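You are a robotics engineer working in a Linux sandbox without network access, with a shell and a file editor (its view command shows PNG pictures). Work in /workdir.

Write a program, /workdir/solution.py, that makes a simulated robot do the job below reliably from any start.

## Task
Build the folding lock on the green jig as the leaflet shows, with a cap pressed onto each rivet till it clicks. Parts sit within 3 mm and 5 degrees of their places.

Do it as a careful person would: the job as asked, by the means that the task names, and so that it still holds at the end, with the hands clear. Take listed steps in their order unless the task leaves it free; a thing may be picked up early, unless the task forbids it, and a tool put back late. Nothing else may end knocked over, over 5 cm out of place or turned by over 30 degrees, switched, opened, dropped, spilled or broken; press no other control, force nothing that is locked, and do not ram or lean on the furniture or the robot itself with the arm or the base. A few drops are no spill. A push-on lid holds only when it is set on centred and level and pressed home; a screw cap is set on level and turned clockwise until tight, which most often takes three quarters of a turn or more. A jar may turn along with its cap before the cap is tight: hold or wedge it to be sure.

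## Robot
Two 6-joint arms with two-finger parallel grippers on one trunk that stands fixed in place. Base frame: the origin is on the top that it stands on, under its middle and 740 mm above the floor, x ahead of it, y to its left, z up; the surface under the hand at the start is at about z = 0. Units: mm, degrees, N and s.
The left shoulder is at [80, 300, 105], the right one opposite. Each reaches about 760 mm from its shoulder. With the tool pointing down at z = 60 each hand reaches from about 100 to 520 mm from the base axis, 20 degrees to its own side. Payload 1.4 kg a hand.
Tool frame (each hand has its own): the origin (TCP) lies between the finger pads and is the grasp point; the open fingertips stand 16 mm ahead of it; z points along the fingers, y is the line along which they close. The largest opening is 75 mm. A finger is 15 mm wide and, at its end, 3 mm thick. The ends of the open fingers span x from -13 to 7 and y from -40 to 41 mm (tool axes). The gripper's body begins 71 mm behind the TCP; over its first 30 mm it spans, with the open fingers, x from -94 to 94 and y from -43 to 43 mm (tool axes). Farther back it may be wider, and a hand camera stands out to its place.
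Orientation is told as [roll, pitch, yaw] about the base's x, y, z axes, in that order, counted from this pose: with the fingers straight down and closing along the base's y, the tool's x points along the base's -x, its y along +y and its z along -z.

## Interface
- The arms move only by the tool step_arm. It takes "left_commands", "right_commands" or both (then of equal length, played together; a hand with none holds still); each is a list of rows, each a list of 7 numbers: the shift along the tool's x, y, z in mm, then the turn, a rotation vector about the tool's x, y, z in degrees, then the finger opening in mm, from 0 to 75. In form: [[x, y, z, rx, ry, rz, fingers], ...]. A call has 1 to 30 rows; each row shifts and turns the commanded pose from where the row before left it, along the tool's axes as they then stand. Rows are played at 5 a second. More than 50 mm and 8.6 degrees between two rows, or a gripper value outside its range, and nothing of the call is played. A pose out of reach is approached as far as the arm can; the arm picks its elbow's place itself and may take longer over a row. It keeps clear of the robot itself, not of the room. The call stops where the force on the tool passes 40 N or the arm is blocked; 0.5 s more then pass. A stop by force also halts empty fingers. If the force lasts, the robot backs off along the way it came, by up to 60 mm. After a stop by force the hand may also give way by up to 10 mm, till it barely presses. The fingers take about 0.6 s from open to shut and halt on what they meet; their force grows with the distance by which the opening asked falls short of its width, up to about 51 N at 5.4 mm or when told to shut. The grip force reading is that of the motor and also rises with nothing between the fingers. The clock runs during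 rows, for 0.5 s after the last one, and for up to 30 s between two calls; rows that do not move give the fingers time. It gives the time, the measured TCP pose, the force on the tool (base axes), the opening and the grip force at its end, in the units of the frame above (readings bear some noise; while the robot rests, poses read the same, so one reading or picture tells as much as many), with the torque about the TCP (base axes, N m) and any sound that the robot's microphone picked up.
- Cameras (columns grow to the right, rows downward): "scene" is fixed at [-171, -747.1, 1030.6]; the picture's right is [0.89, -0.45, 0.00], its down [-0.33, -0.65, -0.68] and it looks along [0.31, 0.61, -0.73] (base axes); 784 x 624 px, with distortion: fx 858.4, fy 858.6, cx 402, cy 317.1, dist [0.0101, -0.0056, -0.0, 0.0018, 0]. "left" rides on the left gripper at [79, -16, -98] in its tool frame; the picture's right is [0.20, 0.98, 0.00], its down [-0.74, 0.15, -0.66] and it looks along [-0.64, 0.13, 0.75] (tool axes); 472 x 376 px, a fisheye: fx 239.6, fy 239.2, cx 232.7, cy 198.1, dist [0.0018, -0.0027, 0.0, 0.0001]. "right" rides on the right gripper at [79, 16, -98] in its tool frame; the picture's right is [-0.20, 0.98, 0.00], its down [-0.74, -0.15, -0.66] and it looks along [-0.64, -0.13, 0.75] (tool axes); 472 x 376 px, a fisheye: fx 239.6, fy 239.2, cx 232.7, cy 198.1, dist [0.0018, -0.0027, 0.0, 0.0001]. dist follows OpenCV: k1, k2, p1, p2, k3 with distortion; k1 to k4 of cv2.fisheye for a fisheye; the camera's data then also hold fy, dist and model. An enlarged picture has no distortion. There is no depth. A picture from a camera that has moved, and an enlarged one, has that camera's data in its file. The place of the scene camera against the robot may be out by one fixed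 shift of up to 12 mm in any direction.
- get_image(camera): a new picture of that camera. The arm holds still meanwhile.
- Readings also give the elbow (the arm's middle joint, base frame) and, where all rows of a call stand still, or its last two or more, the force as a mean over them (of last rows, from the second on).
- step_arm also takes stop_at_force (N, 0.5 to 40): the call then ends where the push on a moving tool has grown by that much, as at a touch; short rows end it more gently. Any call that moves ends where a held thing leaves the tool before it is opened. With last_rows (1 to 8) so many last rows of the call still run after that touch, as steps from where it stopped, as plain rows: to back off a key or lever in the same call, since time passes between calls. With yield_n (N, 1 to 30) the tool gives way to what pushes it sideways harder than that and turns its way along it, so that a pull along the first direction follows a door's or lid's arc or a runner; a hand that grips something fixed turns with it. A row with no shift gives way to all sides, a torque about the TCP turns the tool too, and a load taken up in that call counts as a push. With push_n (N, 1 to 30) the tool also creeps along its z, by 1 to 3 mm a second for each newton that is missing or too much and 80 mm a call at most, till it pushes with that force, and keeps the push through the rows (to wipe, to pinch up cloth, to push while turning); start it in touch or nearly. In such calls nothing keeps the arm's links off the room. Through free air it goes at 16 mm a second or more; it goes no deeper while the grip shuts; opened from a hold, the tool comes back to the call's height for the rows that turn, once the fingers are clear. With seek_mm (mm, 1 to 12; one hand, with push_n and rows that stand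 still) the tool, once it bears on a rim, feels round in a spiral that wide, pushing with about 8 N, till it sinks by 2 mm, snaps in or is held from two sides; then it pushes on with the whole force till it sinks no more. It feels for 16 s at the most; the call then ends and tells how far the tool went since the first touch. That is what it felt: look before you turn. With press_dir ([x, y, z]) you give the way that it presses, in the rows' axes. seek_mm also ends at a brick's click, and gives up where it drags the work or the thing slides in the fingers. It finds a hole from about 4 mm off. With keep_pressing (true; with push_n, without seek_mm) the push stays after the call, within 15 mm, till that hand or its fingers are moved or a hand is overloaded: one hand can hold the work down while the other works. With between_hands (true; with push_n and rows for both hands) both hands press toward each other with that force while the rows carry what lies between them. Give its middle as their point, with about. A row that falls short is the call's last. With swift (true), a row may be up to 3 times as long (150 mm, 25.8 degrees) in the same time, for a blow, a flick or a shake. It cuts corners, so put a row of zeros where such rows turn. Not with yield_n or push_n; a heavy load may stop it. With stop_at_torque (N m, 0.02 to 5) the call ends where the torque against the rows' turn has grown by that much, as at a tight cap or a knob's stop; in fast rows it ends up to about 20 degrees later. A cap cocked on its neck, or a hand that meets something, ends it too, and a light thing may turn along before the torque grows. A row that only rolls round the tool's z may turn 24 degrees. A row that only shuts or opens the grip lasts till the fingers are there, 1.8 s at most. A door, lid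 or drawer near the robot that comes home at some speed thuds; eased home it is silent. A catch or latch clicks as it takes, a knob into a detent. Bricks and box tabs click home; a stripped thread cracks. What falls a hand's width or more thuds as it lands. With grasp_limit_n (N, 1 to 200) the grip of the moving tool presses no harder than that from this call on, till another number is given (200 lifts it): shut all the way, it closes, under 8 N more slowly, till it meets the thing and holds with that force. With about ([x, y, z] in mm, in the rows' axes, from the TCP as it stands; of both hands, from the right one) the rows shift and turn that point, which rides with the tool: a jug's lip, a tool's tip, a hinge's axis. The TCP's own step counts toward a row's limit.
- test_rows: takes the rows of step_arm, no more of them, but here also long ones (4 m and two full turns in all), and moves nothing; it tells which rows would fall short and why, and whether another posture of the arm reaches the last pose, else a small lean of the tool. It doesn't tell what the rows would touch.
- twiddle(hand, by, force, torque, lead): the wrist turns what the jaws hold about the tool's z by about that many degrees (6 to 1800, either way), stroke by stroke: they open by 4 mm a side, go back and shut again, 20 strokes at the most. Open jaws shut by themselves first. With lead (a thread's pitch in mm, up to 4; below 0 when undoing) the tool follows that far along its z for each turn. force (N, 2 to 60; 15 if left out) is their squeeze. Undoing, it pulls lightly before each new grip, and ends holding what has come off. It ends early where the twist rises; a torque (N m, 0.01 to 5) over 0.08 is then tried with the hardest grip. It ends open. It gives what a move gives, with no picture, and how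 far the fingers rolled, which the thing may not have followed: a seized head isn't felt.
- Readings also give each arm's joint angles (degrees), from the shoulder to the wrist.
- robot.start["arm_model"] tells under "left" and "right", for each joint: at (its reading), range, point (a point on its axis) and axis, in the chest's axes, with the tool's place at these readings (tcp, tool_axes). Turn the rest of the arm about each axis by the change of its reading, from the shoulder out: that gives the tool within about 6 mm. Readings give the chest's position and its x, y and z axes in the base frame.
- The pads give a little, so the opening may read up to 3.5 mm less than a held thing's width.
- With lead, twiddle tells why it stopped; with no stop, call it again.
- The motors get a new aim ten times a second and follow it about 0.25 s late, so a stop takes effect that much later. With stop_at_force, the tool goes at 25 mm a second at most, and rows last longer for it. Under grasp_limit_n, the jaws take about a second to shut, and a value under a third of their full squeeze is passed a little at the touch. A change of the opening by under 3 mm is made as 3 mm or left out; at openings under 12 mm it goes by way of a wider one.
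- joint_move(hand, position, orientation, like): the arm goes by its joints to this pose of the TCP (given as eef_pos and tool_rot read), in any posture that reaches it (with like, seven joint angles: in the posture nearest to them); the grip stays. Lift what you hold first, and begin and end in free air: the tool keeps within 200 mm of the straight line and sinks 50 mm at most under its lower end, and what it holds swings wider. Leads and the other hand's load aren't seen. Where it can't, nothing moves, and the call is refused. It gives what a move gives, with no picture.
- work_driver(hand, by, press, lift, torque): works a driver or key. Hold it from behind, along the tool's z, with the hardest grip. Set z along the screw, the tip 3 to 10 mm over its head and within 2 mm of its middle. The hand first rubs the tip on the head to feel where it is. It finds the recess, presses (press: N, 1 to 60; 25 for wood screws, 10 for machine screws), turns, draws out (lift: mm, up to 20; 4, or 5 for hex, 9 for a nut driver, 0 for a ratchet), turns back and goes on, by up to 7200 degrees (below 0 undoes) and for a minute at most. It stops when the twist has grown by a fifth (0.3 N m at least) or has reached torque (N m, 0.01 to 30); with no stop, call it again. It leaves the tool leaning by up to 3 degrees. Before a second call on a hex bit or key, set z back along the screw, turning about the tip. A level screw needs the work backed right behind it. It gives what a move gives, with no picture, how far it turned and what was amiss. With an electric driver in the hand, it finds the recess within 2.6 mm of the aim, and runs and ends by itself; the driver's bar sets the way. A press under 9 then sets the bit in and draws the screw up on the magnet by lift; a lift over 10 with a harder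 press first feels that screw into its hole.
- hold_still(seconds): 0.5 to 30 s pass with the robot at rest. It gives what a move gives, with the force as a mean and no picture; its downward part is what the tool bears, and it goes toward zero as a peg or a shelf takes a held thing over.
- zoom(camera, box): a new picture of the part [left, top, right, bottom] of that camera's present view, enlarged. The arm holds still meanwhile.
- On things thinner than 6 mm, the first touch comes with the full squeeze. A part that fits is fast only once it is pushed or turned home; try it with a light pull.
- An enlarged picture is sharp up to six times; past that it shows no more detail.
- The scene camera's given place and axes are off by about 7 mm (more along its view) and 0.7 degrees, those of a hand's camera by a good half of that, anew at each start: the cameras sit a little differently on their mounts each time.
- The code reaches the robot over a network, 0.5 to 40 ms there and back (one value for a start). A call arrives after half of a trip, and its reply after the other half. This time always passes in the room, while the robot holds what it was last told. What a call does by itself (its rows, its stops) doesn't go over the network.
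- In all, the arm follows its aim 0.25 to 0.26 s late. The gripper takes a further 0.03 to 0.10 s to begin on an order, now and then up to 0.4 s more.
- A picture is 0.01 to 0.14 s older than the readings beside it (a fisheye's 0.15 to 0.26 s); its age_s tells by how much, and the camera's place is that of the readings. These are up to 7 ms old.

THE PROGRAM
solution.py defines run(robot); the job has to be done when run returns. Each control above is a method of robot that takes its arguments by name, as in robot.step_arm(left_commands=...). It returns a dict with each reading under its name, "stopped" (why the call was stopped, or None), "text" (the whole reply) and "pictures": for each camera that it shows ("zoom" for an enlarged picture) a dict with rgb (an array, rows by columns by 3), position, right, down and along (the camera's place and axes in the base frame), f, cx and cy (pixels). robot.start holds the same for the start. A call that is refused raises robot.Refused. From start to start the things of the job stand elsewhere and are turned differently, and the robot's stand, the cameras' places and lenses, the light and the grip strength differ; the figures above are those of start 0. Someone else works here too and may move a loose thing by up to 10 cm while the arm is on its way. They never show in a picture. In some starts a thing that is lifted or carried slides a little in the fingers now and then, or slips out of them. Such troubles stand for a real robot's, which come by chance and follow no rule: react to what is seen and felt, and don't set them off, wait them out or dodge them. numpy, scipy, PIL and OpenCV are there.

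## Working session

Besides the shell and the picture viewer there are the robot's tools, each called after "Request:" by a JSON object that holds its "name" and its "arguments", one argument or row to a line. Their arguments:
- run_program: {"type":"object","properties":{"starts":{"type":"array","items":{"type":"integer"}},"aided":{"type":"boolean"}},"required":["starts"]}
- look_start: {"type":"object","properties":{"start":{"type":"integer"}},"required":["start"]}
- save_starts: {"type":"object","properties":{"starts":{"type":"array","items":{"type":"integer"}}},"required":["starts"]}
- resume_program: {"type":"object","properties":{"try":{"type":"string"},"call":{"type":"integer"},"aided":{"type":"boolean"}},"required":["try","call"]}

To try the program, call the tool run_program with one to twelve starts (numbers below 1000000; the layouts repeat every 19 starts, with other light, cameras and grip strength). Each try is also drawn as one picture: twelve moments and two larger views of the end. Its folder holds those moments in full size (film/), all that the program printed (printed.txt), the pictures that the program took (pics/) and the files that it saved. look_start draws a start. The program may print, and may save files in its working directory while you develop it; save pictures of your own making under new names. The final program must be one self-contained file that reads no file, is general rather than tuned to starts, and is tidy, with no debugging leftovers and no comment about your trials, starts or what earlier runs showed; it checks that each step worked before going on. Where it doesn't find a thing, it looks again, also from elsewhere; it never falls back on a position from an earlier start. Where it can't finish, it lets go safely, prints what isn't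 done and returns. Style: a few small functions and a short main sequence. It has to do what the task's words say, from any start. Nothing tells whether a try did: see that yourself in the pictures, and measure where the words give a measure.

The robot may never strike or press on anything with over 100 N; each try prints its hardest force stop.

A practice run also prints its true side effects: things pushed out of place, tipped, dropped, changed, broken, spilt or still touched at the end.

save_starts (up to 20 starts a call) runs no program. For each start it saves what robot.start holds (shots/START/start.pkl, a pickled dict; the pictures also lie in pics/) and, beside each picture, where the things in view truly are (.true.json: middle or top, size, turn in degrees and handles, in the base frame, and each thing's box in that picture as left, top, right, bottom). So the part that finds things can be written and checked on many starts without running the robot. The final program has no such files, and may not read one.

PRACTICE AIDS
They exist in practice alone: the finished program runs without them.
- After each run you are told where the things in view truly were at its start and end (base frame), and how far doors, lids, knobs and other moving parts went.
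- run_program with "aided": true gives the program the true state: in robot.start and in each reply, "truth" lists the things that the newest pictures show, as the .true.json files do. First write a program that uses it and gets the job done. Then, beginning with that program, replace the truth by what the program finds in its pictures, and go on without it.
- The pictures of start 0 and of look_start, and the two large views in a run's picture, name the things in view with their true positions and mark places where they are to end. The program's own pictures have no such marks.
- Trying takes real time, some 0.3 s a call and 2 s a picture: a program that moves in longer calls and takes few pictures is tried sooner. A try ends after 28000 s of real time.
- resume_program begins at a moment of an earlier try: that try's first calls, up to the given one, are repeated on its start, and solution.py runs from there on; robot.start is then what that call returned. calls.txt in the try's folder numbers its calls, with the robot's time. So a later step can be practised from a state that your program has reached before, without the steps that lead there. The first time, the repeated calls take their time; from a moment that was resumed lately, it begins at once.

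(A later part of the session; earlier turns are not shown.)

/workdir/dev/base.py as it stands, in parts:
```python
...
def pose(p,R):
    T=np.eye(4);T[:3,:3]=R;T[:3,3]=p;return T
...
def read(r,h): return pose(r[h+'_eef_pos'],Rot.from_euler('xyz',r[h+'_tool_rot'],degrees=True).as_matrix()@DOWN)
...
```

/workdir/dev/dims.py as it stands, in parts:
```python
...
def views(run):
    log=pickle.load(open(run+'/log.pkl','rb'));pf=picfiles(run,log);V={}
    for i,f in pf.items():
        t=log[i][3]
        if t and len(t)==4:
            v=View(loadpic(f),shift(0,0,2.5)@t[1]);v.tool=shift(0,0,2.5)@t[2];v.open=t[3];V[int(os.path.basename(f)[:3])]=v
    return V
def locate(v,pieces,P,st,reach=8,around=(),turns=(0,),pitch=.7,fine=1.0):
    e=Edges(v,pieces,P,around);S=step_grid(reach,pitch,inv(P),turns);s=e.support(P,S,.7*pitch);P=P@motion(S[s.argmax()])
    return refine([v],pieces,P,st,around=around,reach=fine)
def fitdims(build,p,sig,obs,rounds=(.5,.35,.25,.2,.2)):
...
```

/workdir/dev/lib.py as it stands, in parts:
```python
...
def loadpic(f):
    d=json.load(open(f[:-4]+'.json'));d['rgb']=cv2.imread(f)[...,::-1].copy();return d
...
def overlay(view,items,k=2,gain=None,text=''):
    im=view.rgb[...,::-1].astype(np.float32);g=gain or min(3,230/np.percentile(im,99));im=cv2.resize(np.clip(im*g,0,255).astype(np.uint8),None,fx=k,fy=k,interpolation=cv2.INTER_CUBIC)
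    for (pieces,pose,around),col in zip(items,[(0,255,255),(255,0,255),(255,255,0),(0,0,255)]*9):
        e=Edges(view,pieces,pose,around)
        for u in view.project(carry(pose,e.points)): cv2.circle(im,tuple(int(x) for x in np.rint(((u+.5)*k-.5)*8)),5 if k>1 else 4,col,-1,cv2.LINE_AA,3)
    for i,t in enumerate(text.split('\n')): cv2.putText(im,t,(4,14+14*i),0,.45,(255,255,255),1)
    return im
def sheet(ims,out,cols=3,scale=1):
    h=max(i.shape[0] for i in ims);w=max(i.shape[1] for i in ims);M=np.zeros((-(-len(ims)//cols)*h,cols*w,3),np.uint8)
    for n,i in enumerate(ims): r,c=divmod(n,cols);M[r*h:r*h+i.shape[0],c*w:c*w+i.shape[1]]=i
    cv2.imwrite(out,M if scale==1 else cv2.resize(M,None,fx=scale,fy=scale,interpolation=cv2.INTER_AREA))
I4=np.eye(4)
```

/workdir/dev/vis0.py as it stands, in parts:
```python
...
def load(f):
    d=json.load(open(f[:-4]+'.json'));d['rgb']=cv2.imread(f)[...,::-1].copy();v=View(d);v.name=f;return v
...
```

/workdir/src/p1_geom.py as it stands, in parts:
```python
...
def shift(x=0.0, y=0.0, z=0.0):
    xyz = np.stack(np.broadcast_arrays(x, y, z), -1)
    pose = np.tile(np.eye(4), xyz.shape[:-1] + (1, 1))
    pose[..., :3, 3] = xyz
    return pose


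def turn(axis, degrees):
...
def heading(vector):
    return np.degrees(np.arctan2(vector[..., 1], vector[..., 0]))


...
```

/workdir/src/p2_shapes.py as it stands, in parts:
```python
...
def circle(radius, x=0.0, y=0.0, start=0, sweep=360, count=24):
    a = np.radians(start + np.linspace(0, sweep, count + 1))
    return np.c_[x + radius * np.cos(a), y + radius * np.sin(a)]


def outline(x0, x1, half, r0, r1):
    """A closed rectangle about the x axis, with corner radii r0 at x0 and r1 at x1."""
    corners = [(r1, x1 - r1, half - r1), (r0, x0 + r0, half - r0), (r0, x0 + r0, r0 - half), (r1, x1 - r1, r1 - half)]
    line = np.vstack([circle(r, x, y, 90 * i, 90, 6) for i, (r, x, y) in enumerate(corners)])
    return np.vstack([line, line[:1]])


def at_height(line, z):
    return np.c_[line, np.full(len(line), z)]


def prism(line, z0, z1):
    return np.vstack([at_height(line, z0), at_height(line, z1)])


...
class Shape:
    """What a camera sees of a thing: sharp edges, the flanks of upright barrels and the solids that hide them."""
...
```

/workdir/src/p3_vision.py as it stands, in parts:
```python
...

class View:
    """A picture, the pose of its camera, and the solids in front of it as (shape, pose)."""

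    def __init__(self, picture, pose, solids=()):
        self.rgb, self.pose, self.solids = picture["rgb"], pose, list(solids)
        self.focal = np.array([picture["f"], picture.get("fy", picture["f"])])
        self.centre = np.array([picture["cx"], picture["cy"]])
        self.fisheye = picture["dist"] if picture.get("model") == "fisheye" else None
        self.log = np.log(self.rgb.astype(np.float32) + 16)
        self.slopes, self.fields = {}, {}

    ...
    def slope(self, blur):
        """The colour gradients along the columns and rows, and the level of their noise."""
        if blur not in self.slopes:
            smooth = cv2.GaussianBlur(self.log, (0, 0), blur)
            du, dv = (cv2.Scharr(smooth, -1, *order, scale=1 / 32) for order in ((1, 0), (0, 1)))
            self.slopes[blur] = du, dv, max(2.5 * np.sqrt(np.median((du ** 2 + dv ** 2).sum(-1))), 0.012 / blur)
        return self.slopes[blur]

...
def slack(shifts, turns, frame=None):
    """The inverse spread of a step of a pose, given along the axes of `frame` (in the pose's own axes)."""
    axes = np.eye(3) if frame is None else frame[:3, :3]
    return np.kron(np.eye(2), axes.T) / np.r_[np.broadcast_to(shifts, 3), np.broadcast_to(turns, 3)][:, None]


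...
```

View /workdir/tmp/m1.png

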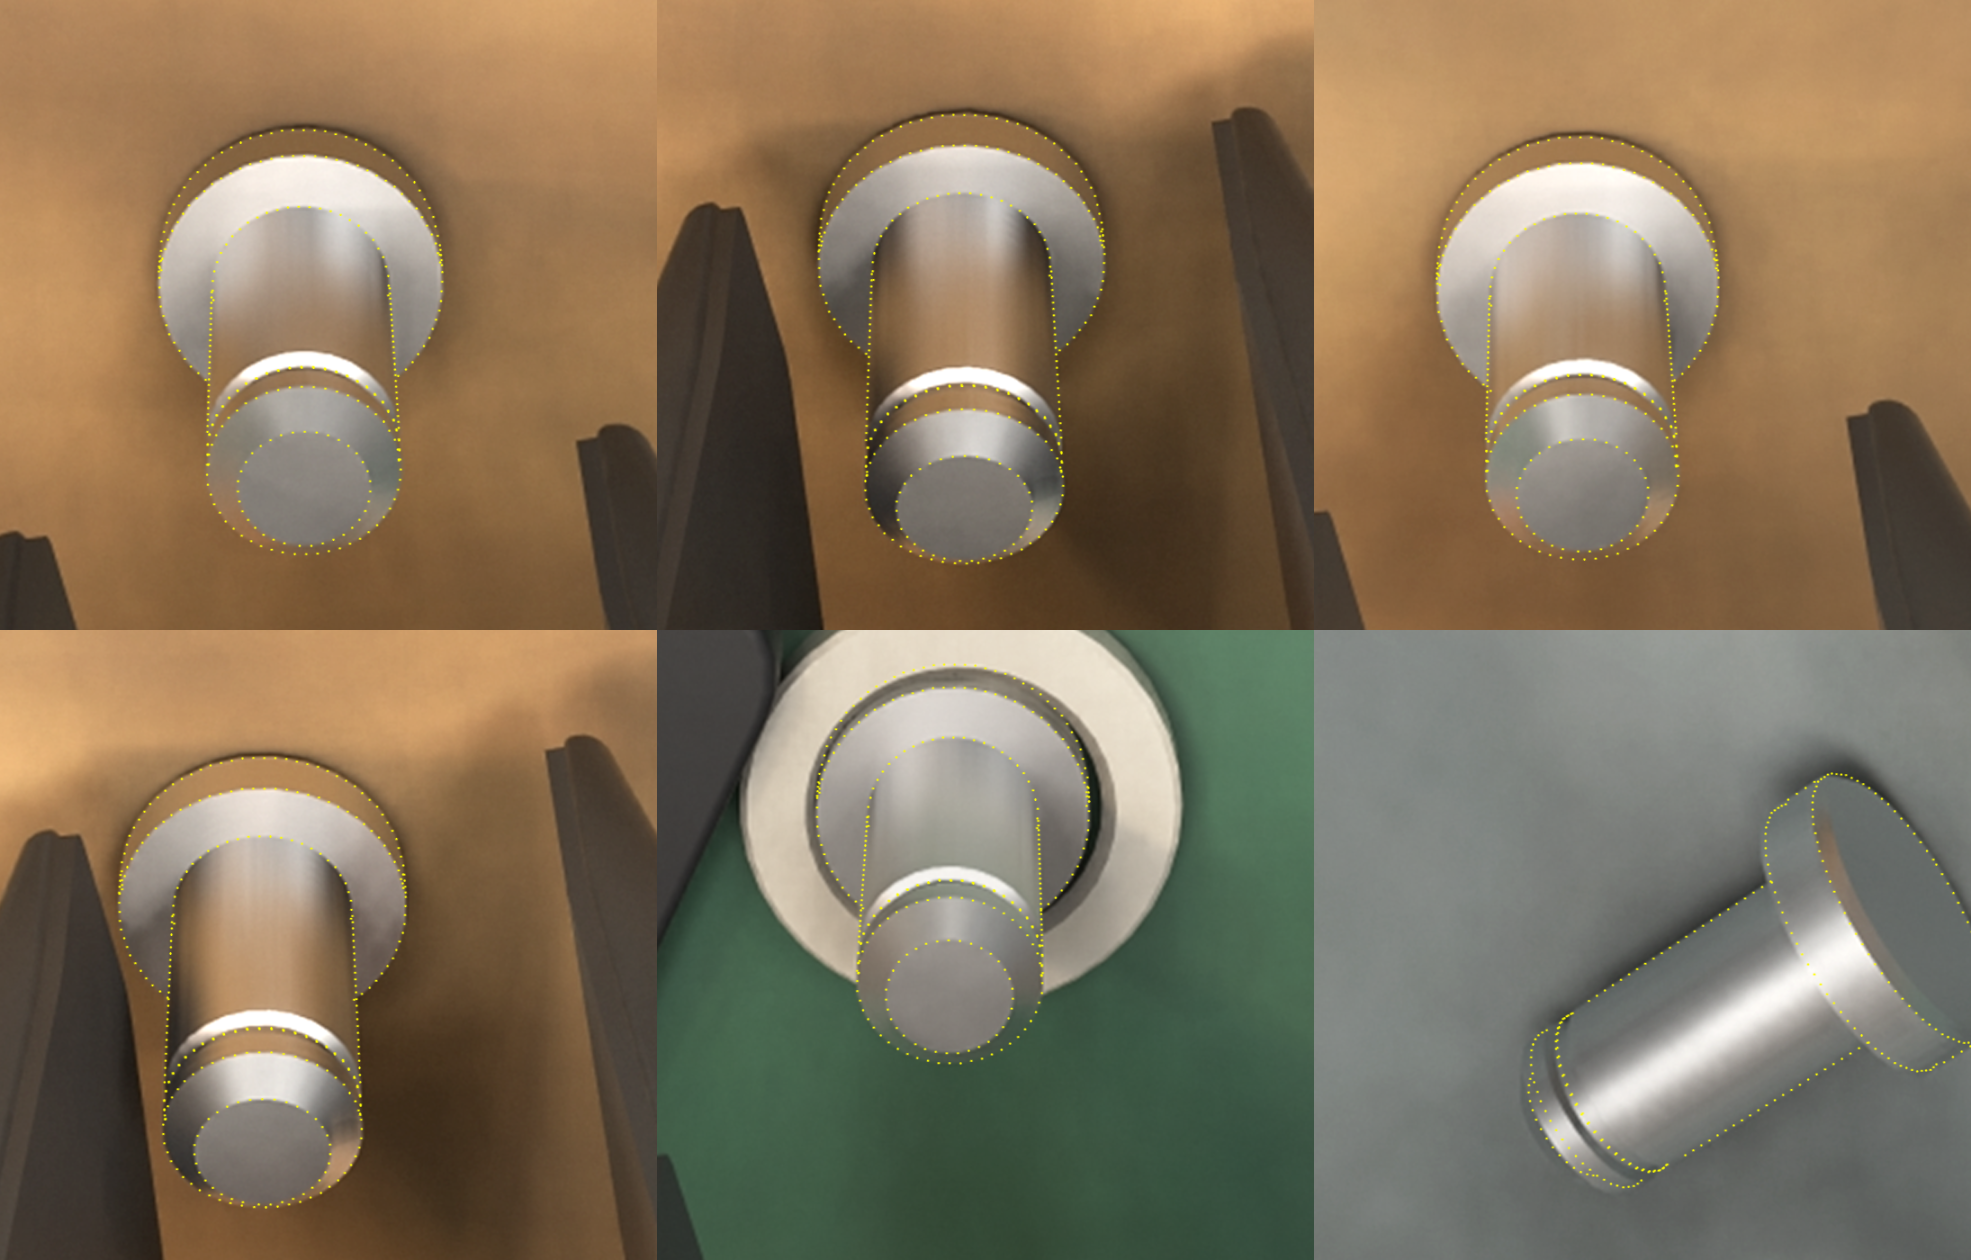

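```bash
cd /workdir && cat > tmp/d2.py <<'E'
exec(open('/workdir/dev/dims.py').read())
import dev.vis0 as v0
sys.modules['__main__'].View0=v0.View
O=pickle.load(open('tmp/obs.pkl','rb'))
def jig(p):
    ring=Shape([rim(p['ro'],p['h']),rim(p['rc'],p['h'])],spacing=1.5)
    pcs=[(ring,shift(-73.4+p['du']*i,61.6 if i%2==0 else -59.82,14)) for i in range(6)]
    return pcs
obs=[]
for run in list(O)[:2]:
    for o in O[run]:
        if len(o['F'])>=5:
            v=View(loadpic(o['v'].name),o['v'].T);v.name=o['v'].name;obs.append((v,o['J']@shift(0,0,-1.7),slack(5,2),()))
print(len(obs))
p=dict(ro=13,rc=9,h=2.7,du=40.5)
p,poses=fitdims(jig,p,dict(h=.001),obs,rounds=(1,.6,.4))
def board(p):
    return jig(p)+[(Shape([at_height(outline(-190,190,85,2,2),z) for z in(0,14)],[prism(outline(-190,190,85,2,2),0,14)],spacing=4),I4)]
ims=[overlay(o[0],[(board(p),P,())]) for o,P in list(zip(obs,poses))[::len(obs)//4][:4]]
sheet(ims,'tmp/m1.png',2)
V=views('runs/009_start36')
J=shift(305,65,0)@turn(Z,-90)
ob=[]
for k in(103,106,111):
    f=locate(V[k],jig(p),J,slack(5,1),reach=6,pitch=1,fine=1.5);print(k,f.pose[:3,3],f.match);ob.append((V[k],f.pose,slack(5,1),()))
p2,poses=fitdims(jig,p,dict(h=.001,du=.001),ob,rounds=(1,.6,.4));print([P[:3,3] for P in poses])
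E
time PYTHONPATH=. python tmp/d2.py
```

```text
Traceback (most recent call last):
  File "/workdir/tmp/d2.py", line 1, in <module>
    exec(open('/workdir/dev/dims.py').read())
    ~~~~^^^^^^^^^^^^^^^^^^^^^^^^^^^^^^^^^^^^^
  File "<string>", line 1, in <module>
  File "<string>", line 4, in <module>
  File "/workdir/src/p1_geom.py", line 5, in <module>
    import cv2
ModuleNotFoundError: No module named 'cv2'

real	0m0.096s
user	0m0.143s
sys	0m0.004s
```

View /workdir/tmp/m1.png

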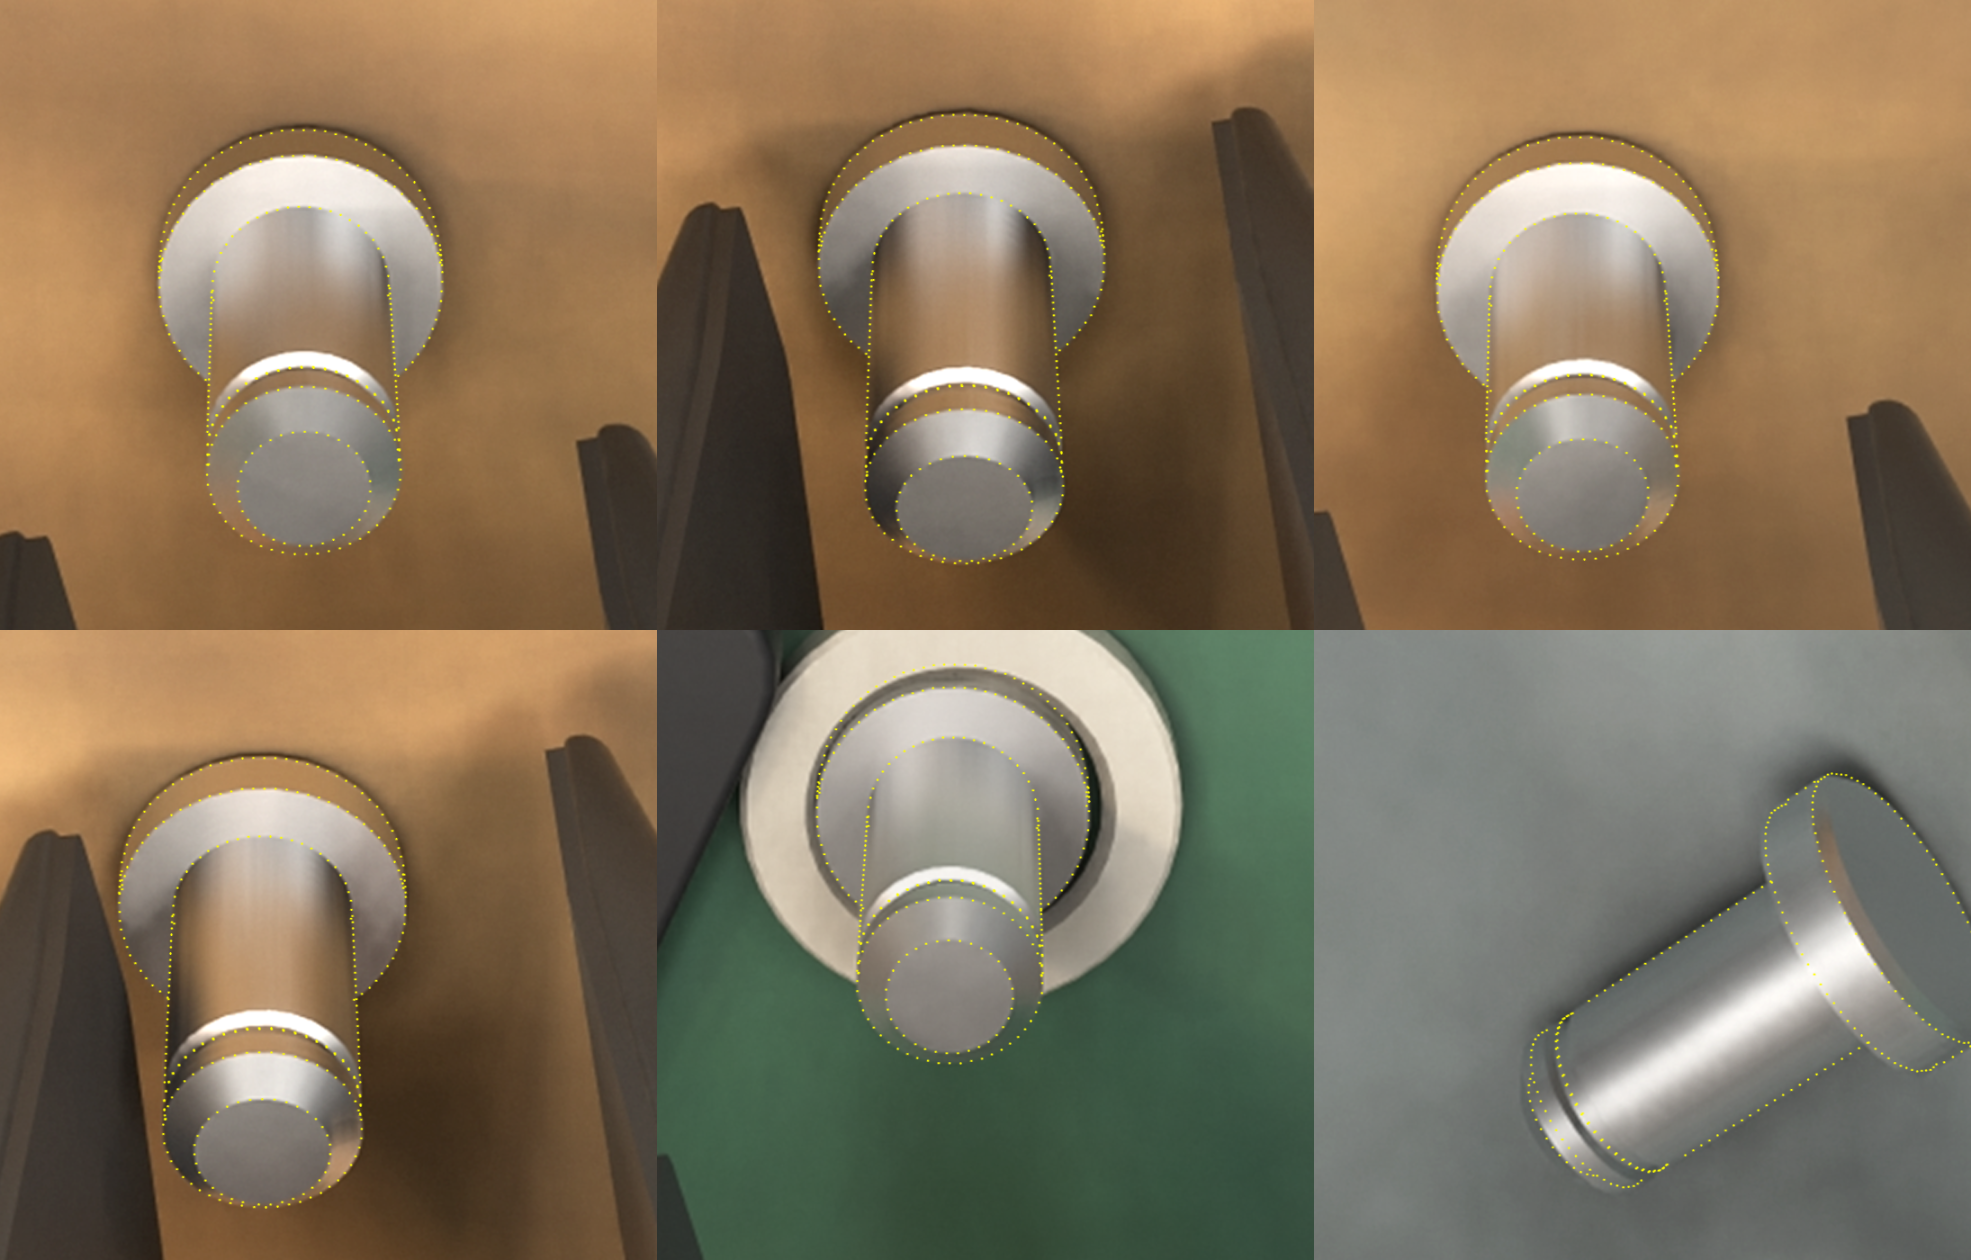

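```bash
cd /workdir && sed -i "s/^import dev.vis0 as v0/sys.path.insert(0,'\/workdir');import dev.vis0 as v0/" tmp/d2.py && time python tmp/d2.py
```

```text
44
rms 0.25 {'ro': 13.47, 'rc': 8.16, 'h': 2.7, 'du': 40.49}
rms 0.21 {'ro': 13.45, 'rc': 8.15, 'h': 2.7, 'du': 40.49}
rms 0.21 {'ro': 13.45, 'rc': 8.15, 'h': 2.7, 'du': 40.49}
103 [304.55  71.35  -1.23] 0.4186735508790121
106 [303.66  68.04   0.28] 0.4646998542440945
111 [304.    67.82   1.24] 0.6376051624742266
rms 0.35 {'ro': 13.41, 'rc': 8.22, 'h': 2.7, 'du': 40.49}
rms 0.27 {'ro': 13.41, 'rc': 8.18, 'h': 2.7, 'du': 40.49}
rms 0.27 {'ro': 13.41, 'rc': 8.19, 'h': 2.7, 'du': 40.49}
[array([304.55,  71.46,  -1.34]), array([303.59,  67.92,   0.42]), array([303.94,  67.78,   1.33])]
real	0m3.437s
user	0m4.120s
sys	0m0.526s
```

View /workdir/tmp/m1.png

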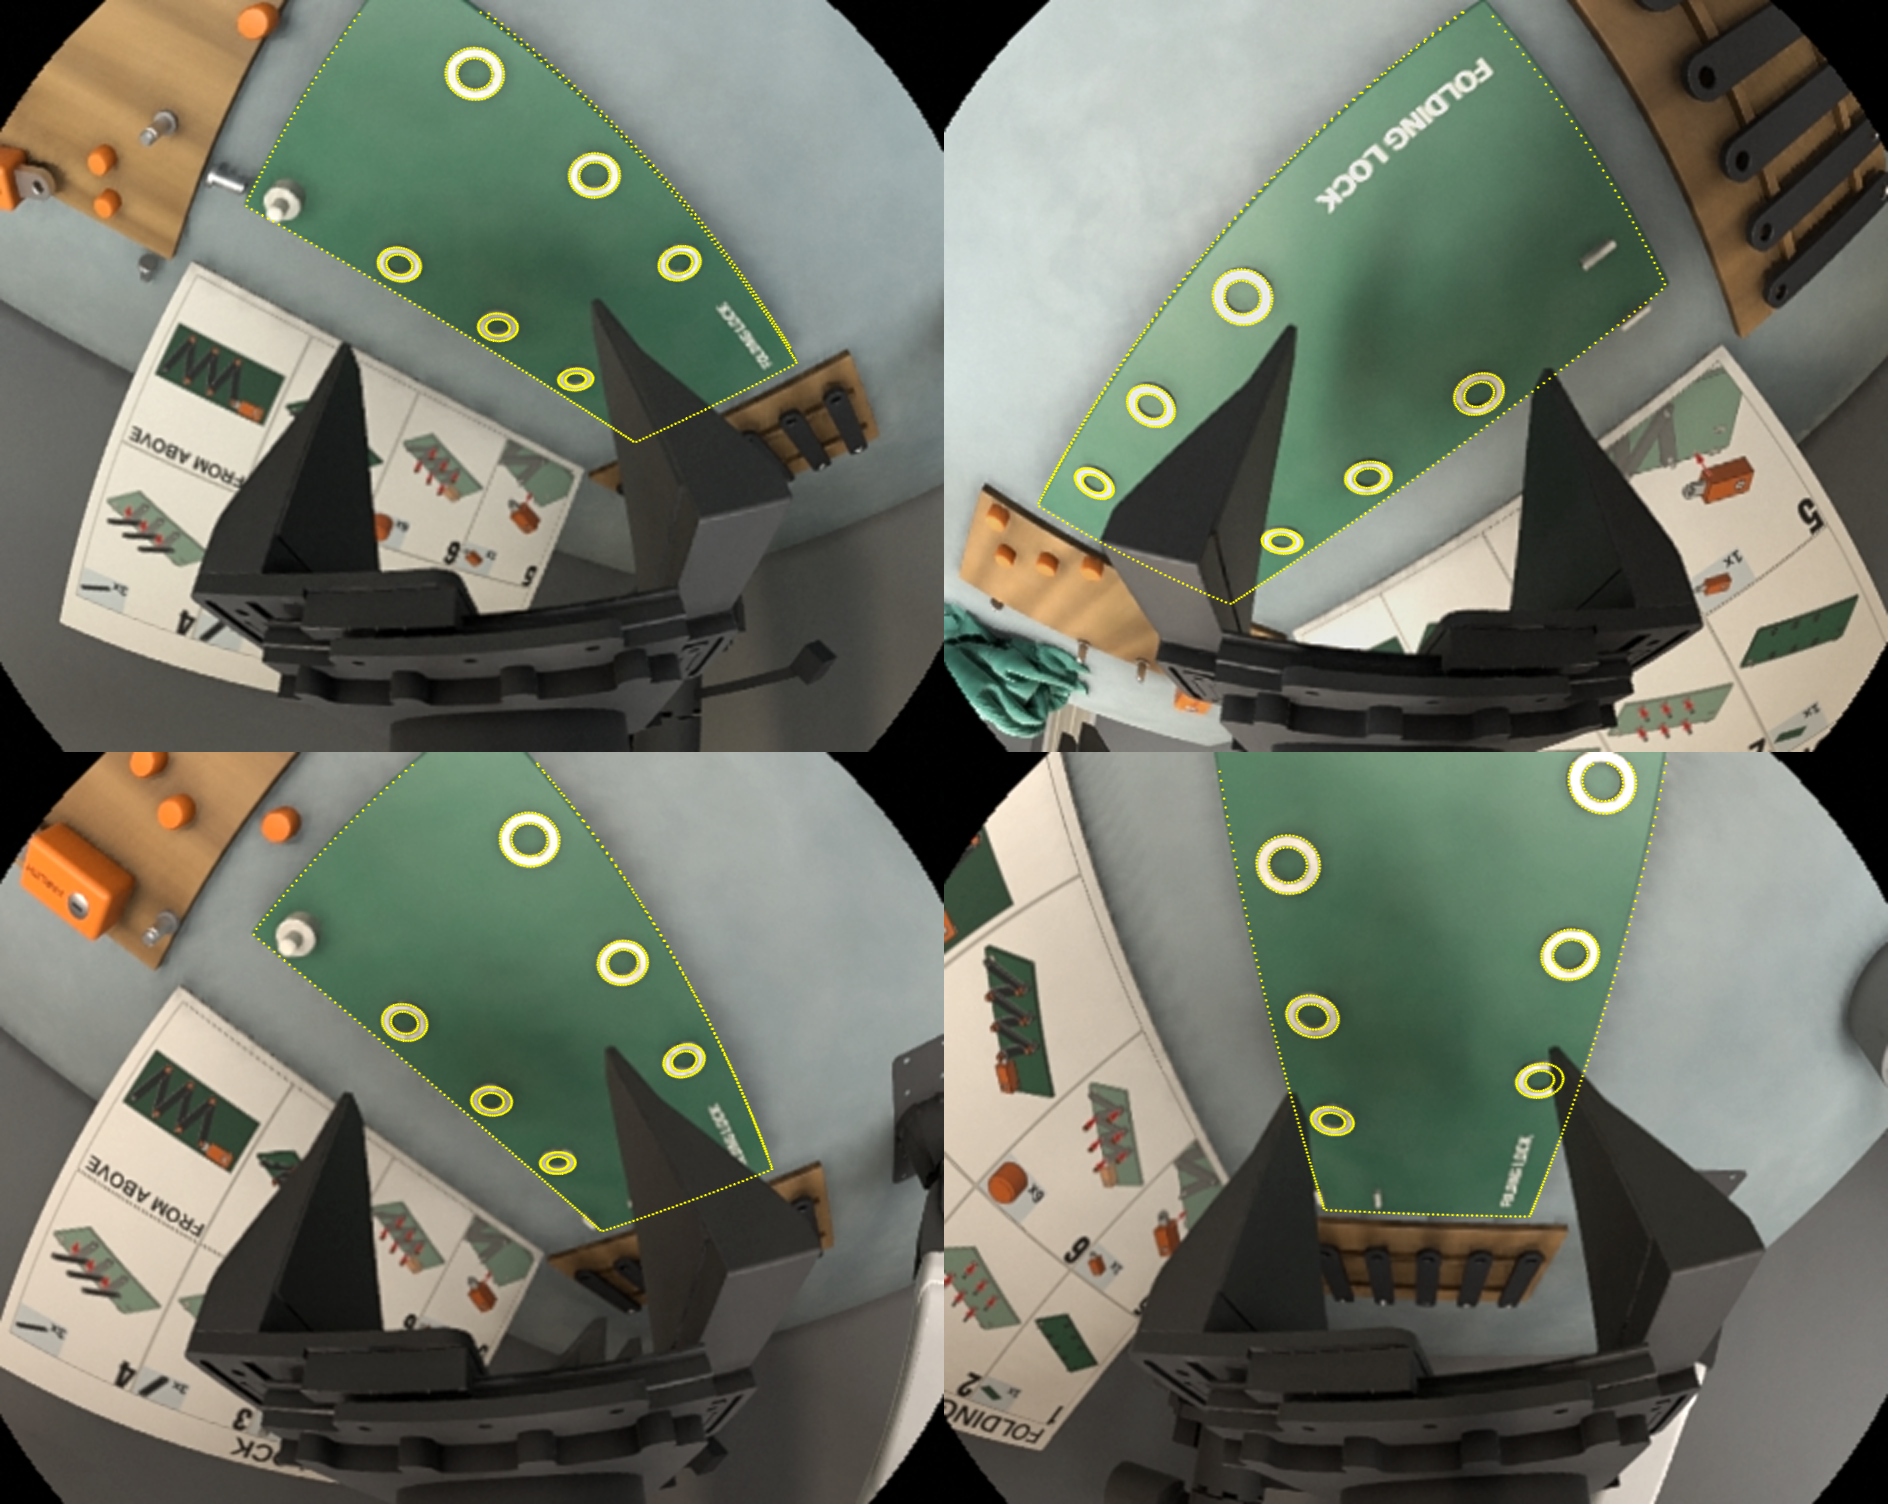

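```bash
cd /workdir && python - <<'E'
import re
s=open('src/p3_vision.py').read()
s=s.replace("        self.log = np.log(self.rgb.astype(np.float32) + 16)\n","")
s=s.replace("cv2.GaussianBlur(self.log, (0, 0), blur)","cv2.GaussianBlur(255 * (self.rgb.astype(np.float32) / 255) ** GAMMA, (0, 0), blur)").replace("0.012 / blur","1 / blur")
s=s.replace("class View:","GAMMA=float(os.environ.get('G',1))\nclass View:")
open('src/p3_vision.py','w').write(s)
E
for g in 1 1.5 2.2; do echo G $g; G=$g python tmp/d2.py | sed -n '4p;10p'; G=$g python tmp/d1.py | sed -n '15,21p;31,33p'; done
```

```text
G 1
rms 0.20 {'ro': 13.31, 'rc': 8.32, 'h': 2.7, 'du': 40.49}
rms 0.24 {'ro': 13.31, 'rc': 8.32, 'h': 2.7, 'du': 40.49}
[ 266.76 -215.87   11.87] [-0. -0.  1.]
[ 266.68 -215.44   11.81] [-0. -0.  1.]
[ 273.25 -302.63   11.91] [-0.  0.  1.]
[ 273.72 -302.55   11.65] [-0.  0.  1.]
[246.28 -65.14  18.05] [ 0.   -0.01  1.  ]
[ 161.61 -357.27   11.22] [-0.99 -0.04 -0.16]
16 [246.11 -64.79  17.7 ] 0.571854039472938
[246.06 -64.81  17.46] [ 0.01 -0.    1.  ]
[365.84 -25.    16.64] [0.01 0.   1.  ]
[365.14 -24.4   16.58] [0.01 0.   1.  ]
G 1.5
rms 0.20 {'ro': 13.23, 'rc': 8.42, 'h': 2.7, 'du': 40.5}
rms 0.23 {'ro': 13.26, 'rc': 8.41, 'h': 2.7, 'du': 40.5}
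[ 266.8  -215.87   11.76] [-0. -0.  1.]
[ 266.71 -215.44   11.74] [-0. -0.  1.]
[ 273.31 -302.62   11.77] [0. 0. 1.]
[ 273.74 -302.55   11.6 ] [-0.  0.  1.]
[246.32 -65.11  17.94] [ 0.   -0.01  1.  ]
[ 161.62 -357.27   11.27] [-0.99 -0.04 -0.16]
16 [246.16 -64.76  17.59] 0.5734858859225634
[246.12 -64.77  17.31] [ 0.01 -0.    1.  ]
[365.91 -24.96  16.45] [0.01 0.   1.  ]
[365.22 -24.36  16.35] [0.01 0.   1.  ]
G 2.2
rms 0.20 {'ro': 13.13, 'rc': 8.52, 'h': 2.7, 'du': 40.5}
rms 0.24 {'ro': 13.2, 'rc': 8.51, 'h': 2.7, 'du': 40.5}
[ 266.87 -215.86   11.6 ] [ 0. -0.  1.]
[ 266.74 -215.43   11.68] [ 0. -0.  1.]
[ 273.37 -302.61   11.64] [0. 0. 1.]
[ 273.77 -302.54   11.55] [0. 0. 1.]
[246.38 -65.07  17.78] [ 0.01 -0.01  1.  ]
[ 161.64 -357.27   11.38] [-0.99 -0.04 -0.16]
16 [246.22 -64.71  17.46] 0.5739918716825141
[246.2  -64.7   17.07] [ 0.01 -0.    1.  ]
[366.01 -24.91  16.2 ] [0.01 0.   1.  ]
[365.31 -24.31  16.12] [0.01 0.   1.  ]
```

```bash
cd /workdir && python - <<'E'
s=open('src/p3_vision.py').read()
s=s.replace("255 * (self.rgb.astype(np.float32) / 255) ** GAMMA","self.rgb.astype(np.float32)").replace("GAMMA=float(os.environ.get('G',1))\n","")
open('src/p3_vision.py','w').write(s)
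E
sed -i 's/shift(0,0,2.5)/shift(0,0,1.7)/g' dev/dims.py
cat > tmp/d3.py <<'E'
exec(open('/workdir/dev/dims.py').read())
V=views('runs/009_start36');W=views('runs/010_start36');st=slack((5,5,1.5),(1,1,.01));ims=[]
def do(name,build,p,sig,lst,st=st,rounds=(.7,.5,.35,.25,.2),**k):
    obs=[]
    for v,P in lst:
        f=locate(v,build(p),P,st,**k);obs.append((v,f.pose,st,()))
    print(name);p,poses=fitdims(build,p,sig,obs,rounds)
    for o,P in zip(obs,poses): print('   ',P[:3,3],P[:3,2],heading(P[:3,0]));ims.append(overlay(o[0],[(build(p),P,())]))
do('post',lambda p:[(Shape([rim(p['R'],0),rim(p['R'],p['h']),rim(p['r'],p['h']),rim(p['r'],p['zc']),rim(p['rt'],p['top'])],[prism(circle(p['R']),0,p['h']),prism(circle(p['r']),p['h'],p['zc'])],[(p['R'],0,10),(p['r'],11,20)],spacing=.6),I4)],
   dict(R=11,h=10.5,r=5,zc=21.5,rt=3.4,top=23),dict(r=.05),[(V[63],shift(366,-105,14))])
do('cap',lambda p:[(Shape([rim(9,0),rim(9,p['zc']),rim(p['rt'],p['top'])],[np.vstack([prism(circle(9),0,p['zc']),rim(p['rt'],p['top'])])],[(9,0,10)],spacing=.6),I4)],
   dict(zc=11,rt=7.5,top=12.6),{},[(V[116],shift(234,-172,9))])
def link(p):
    o=outline(-64-p['a'],64+p['b'],p['w'],p['ra'],p['rb'])
    return [(Shape([at_height(o,0),at_height(o,p['h']),rim(p['r0'],p['h'],-64),rim(p['r1'],p['h'],p['d']-64)],[prism(o,0,p['h'])],spacing=.8),I4)]
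L=lambda x:shift(x,386.5,17)@turn(Z,90)
do('link',link,dict(a=12,b=9,w=12,ra=11.9,rb=6,h=7,r0=5.5,r1=6.3,d=128),dict(ra=.001,d=.01,h=.3),[(W[20],L(349)),(W[21],L(349)),(W[22],L(349)),(V[82],L(301)),(V[83],L(301)),(V[81],L(301))],st=slack((5,5,1),(1,1,1)))
sheet(ims,'tmp/m1.png',4,.5);ims=[]
def head(p):
    b=outline(p['x0'],p['x1'],p['w'],2,2);t=outline(p['x1'],p['a'],p['tw'],.01,p['tw']-.01)
    top=outline(p['x0']+p['bv'],p['x1']-p['bv'],p['w']-p['bv'],1,1)
    return [(Shape([at_height(b,.5),at_height(b,p['h']-p['bv']),at_height(top,p['h']),at_height(t,p['t0']),at_height(t,p['t1']),rim(p['r'],p['t1']),rim(p['kr'],p['kz'],p['kx'])],
      [np.vstack([prism(b,0,p['h']-p['bv']),at_height(top,p['h'])]),prism(t,p['t0'],p['t1'])],spacing=1),I4)]
H=shift(433,-261,9)@turn(Z,-89)@shift(43.5)
do('head',head,dict(x0=-99,x1=-25,w=20,a=12,tw=12,bv=1.5,h=29,t0=10.5,t1=17,r=5.5,kr=8,kz=30,kx=-80),dict(x0=3,x1=3,kx=5,t0=3,t1=3),[(V[67],H),(V[69],H)],st=slack((5,5,1),(1,1,3)),rounds=(2,1.5,1,.7,.5,.35),turns=(-3,0,3),pitch=1.5,fine=2)
J=shift(305,65,0)@turn(Z,-90)
def gd(p):
    g=[outline(p['u']-p['l'],p['u']+p['l'],p['w'],1,1)+[0,61.6+s*p['s']] for s in(-1,1)]
    b=outline(p['u0'],190,85,2,2)+[0,p['v1']-85]
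    return [(Shape([at_height(o,14+p['h']) for o in g]+[at_height(o,14) for o in g]+[at_height(b,13)],[prism(o,14,14+p['h']) for o in g],spacing=.8),I4)]
do('guides',gd,dict(u=-164,l=10,w=2,s=23,h=5,u0=-190,v1=83),dict(u=.01,u0=3,v1=3),[(W[15],J),(W[17],J)],st=slack((5,5,1),(1,1,.3)),rounds=(2,1.5,1,.7,.5,.35),fine=2)
sheet(ims,'tmp/m2.png',2,.9)
E
python tmp/d3.py | grep -v '^rms' ; python tmp/d3.py | grep -B1 '^    \[' | grep rms
```

```text
post
    [ 366.02 -104.22   13.67] [ 0. -0.  1.] 0.00027305102932388925
cap
    [ 235.85 -173.13   10.53] [-0.   -0.01  1.  ] -0.00037947908295533103
link
    [342.47 390.55  16.27] [0.07 0.   1.  ] 90.65189114160187
    [342.64 390.78  15.61] [0.05 0.01 1.  ] 90.61941323874906
    [342.76 390.42  16.34] [-0.03 -0.01  1.  ] 90.85926986242652
    [296.   391.45  19.02] [0.01 0.01 1.  ] 90.63510113785395
    [296.03 391.2   18.44] [0.01 0.   1.  ] 90.75005695319844
    [295.93 390.24  18.85] [ 0.02 -0.02  1.  ] 90.69345028968708
head
    [ 437.98 -307.06    8.32] [ 0.   -0.01  1.  ] -87.45898645867585
    [ 436.35 -305.96    8.81] [-0.02  0.01  1.  ] -88.14931384210983
guides
    [305.19  65.31   0.45] [0.01 0.   1.  ] -89.54740257299206
    [305.37  66.63  -1.41] [ 0.01 -0.01  1.  ] -89.19484231684797
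rms 0.28 {'R': 11.02, 'h': 10.52, 'r': 5.02, 'zc': 21.49, 'rt': 3.41, 'top': 23.15}
rms 0.41 {'zc': 10.63, 'rt': 7.66, 'top': 12.62}
rms 0.22 {'a': 12.22, 'b': 9.65, 'w': 12.04, 'ra': 11.9, 'rb': 5.77, 'h': 6.88, 'r0': 5.32, 'r1': 6.22, 'd': 128.0}
rms 0.23 {'x0': -98.54, 'x1': -23.96, 'w': 19.56, 'a': 12.01, 'tw': 11.84, 'bv': 0.09, 'h': 27.52, 't0': 11.4, 't1': 18.61, 'r': 6.04, 'kr': 8.87, 'kz': 31.55, 'kx': -78.89}
rms 0.25 {'u': -164.0, 'l': 10.4, 'w': 0.0, 's': 23.34, 'h': 3.49, 'u0': -191.44, 'v1': 83.91}
```

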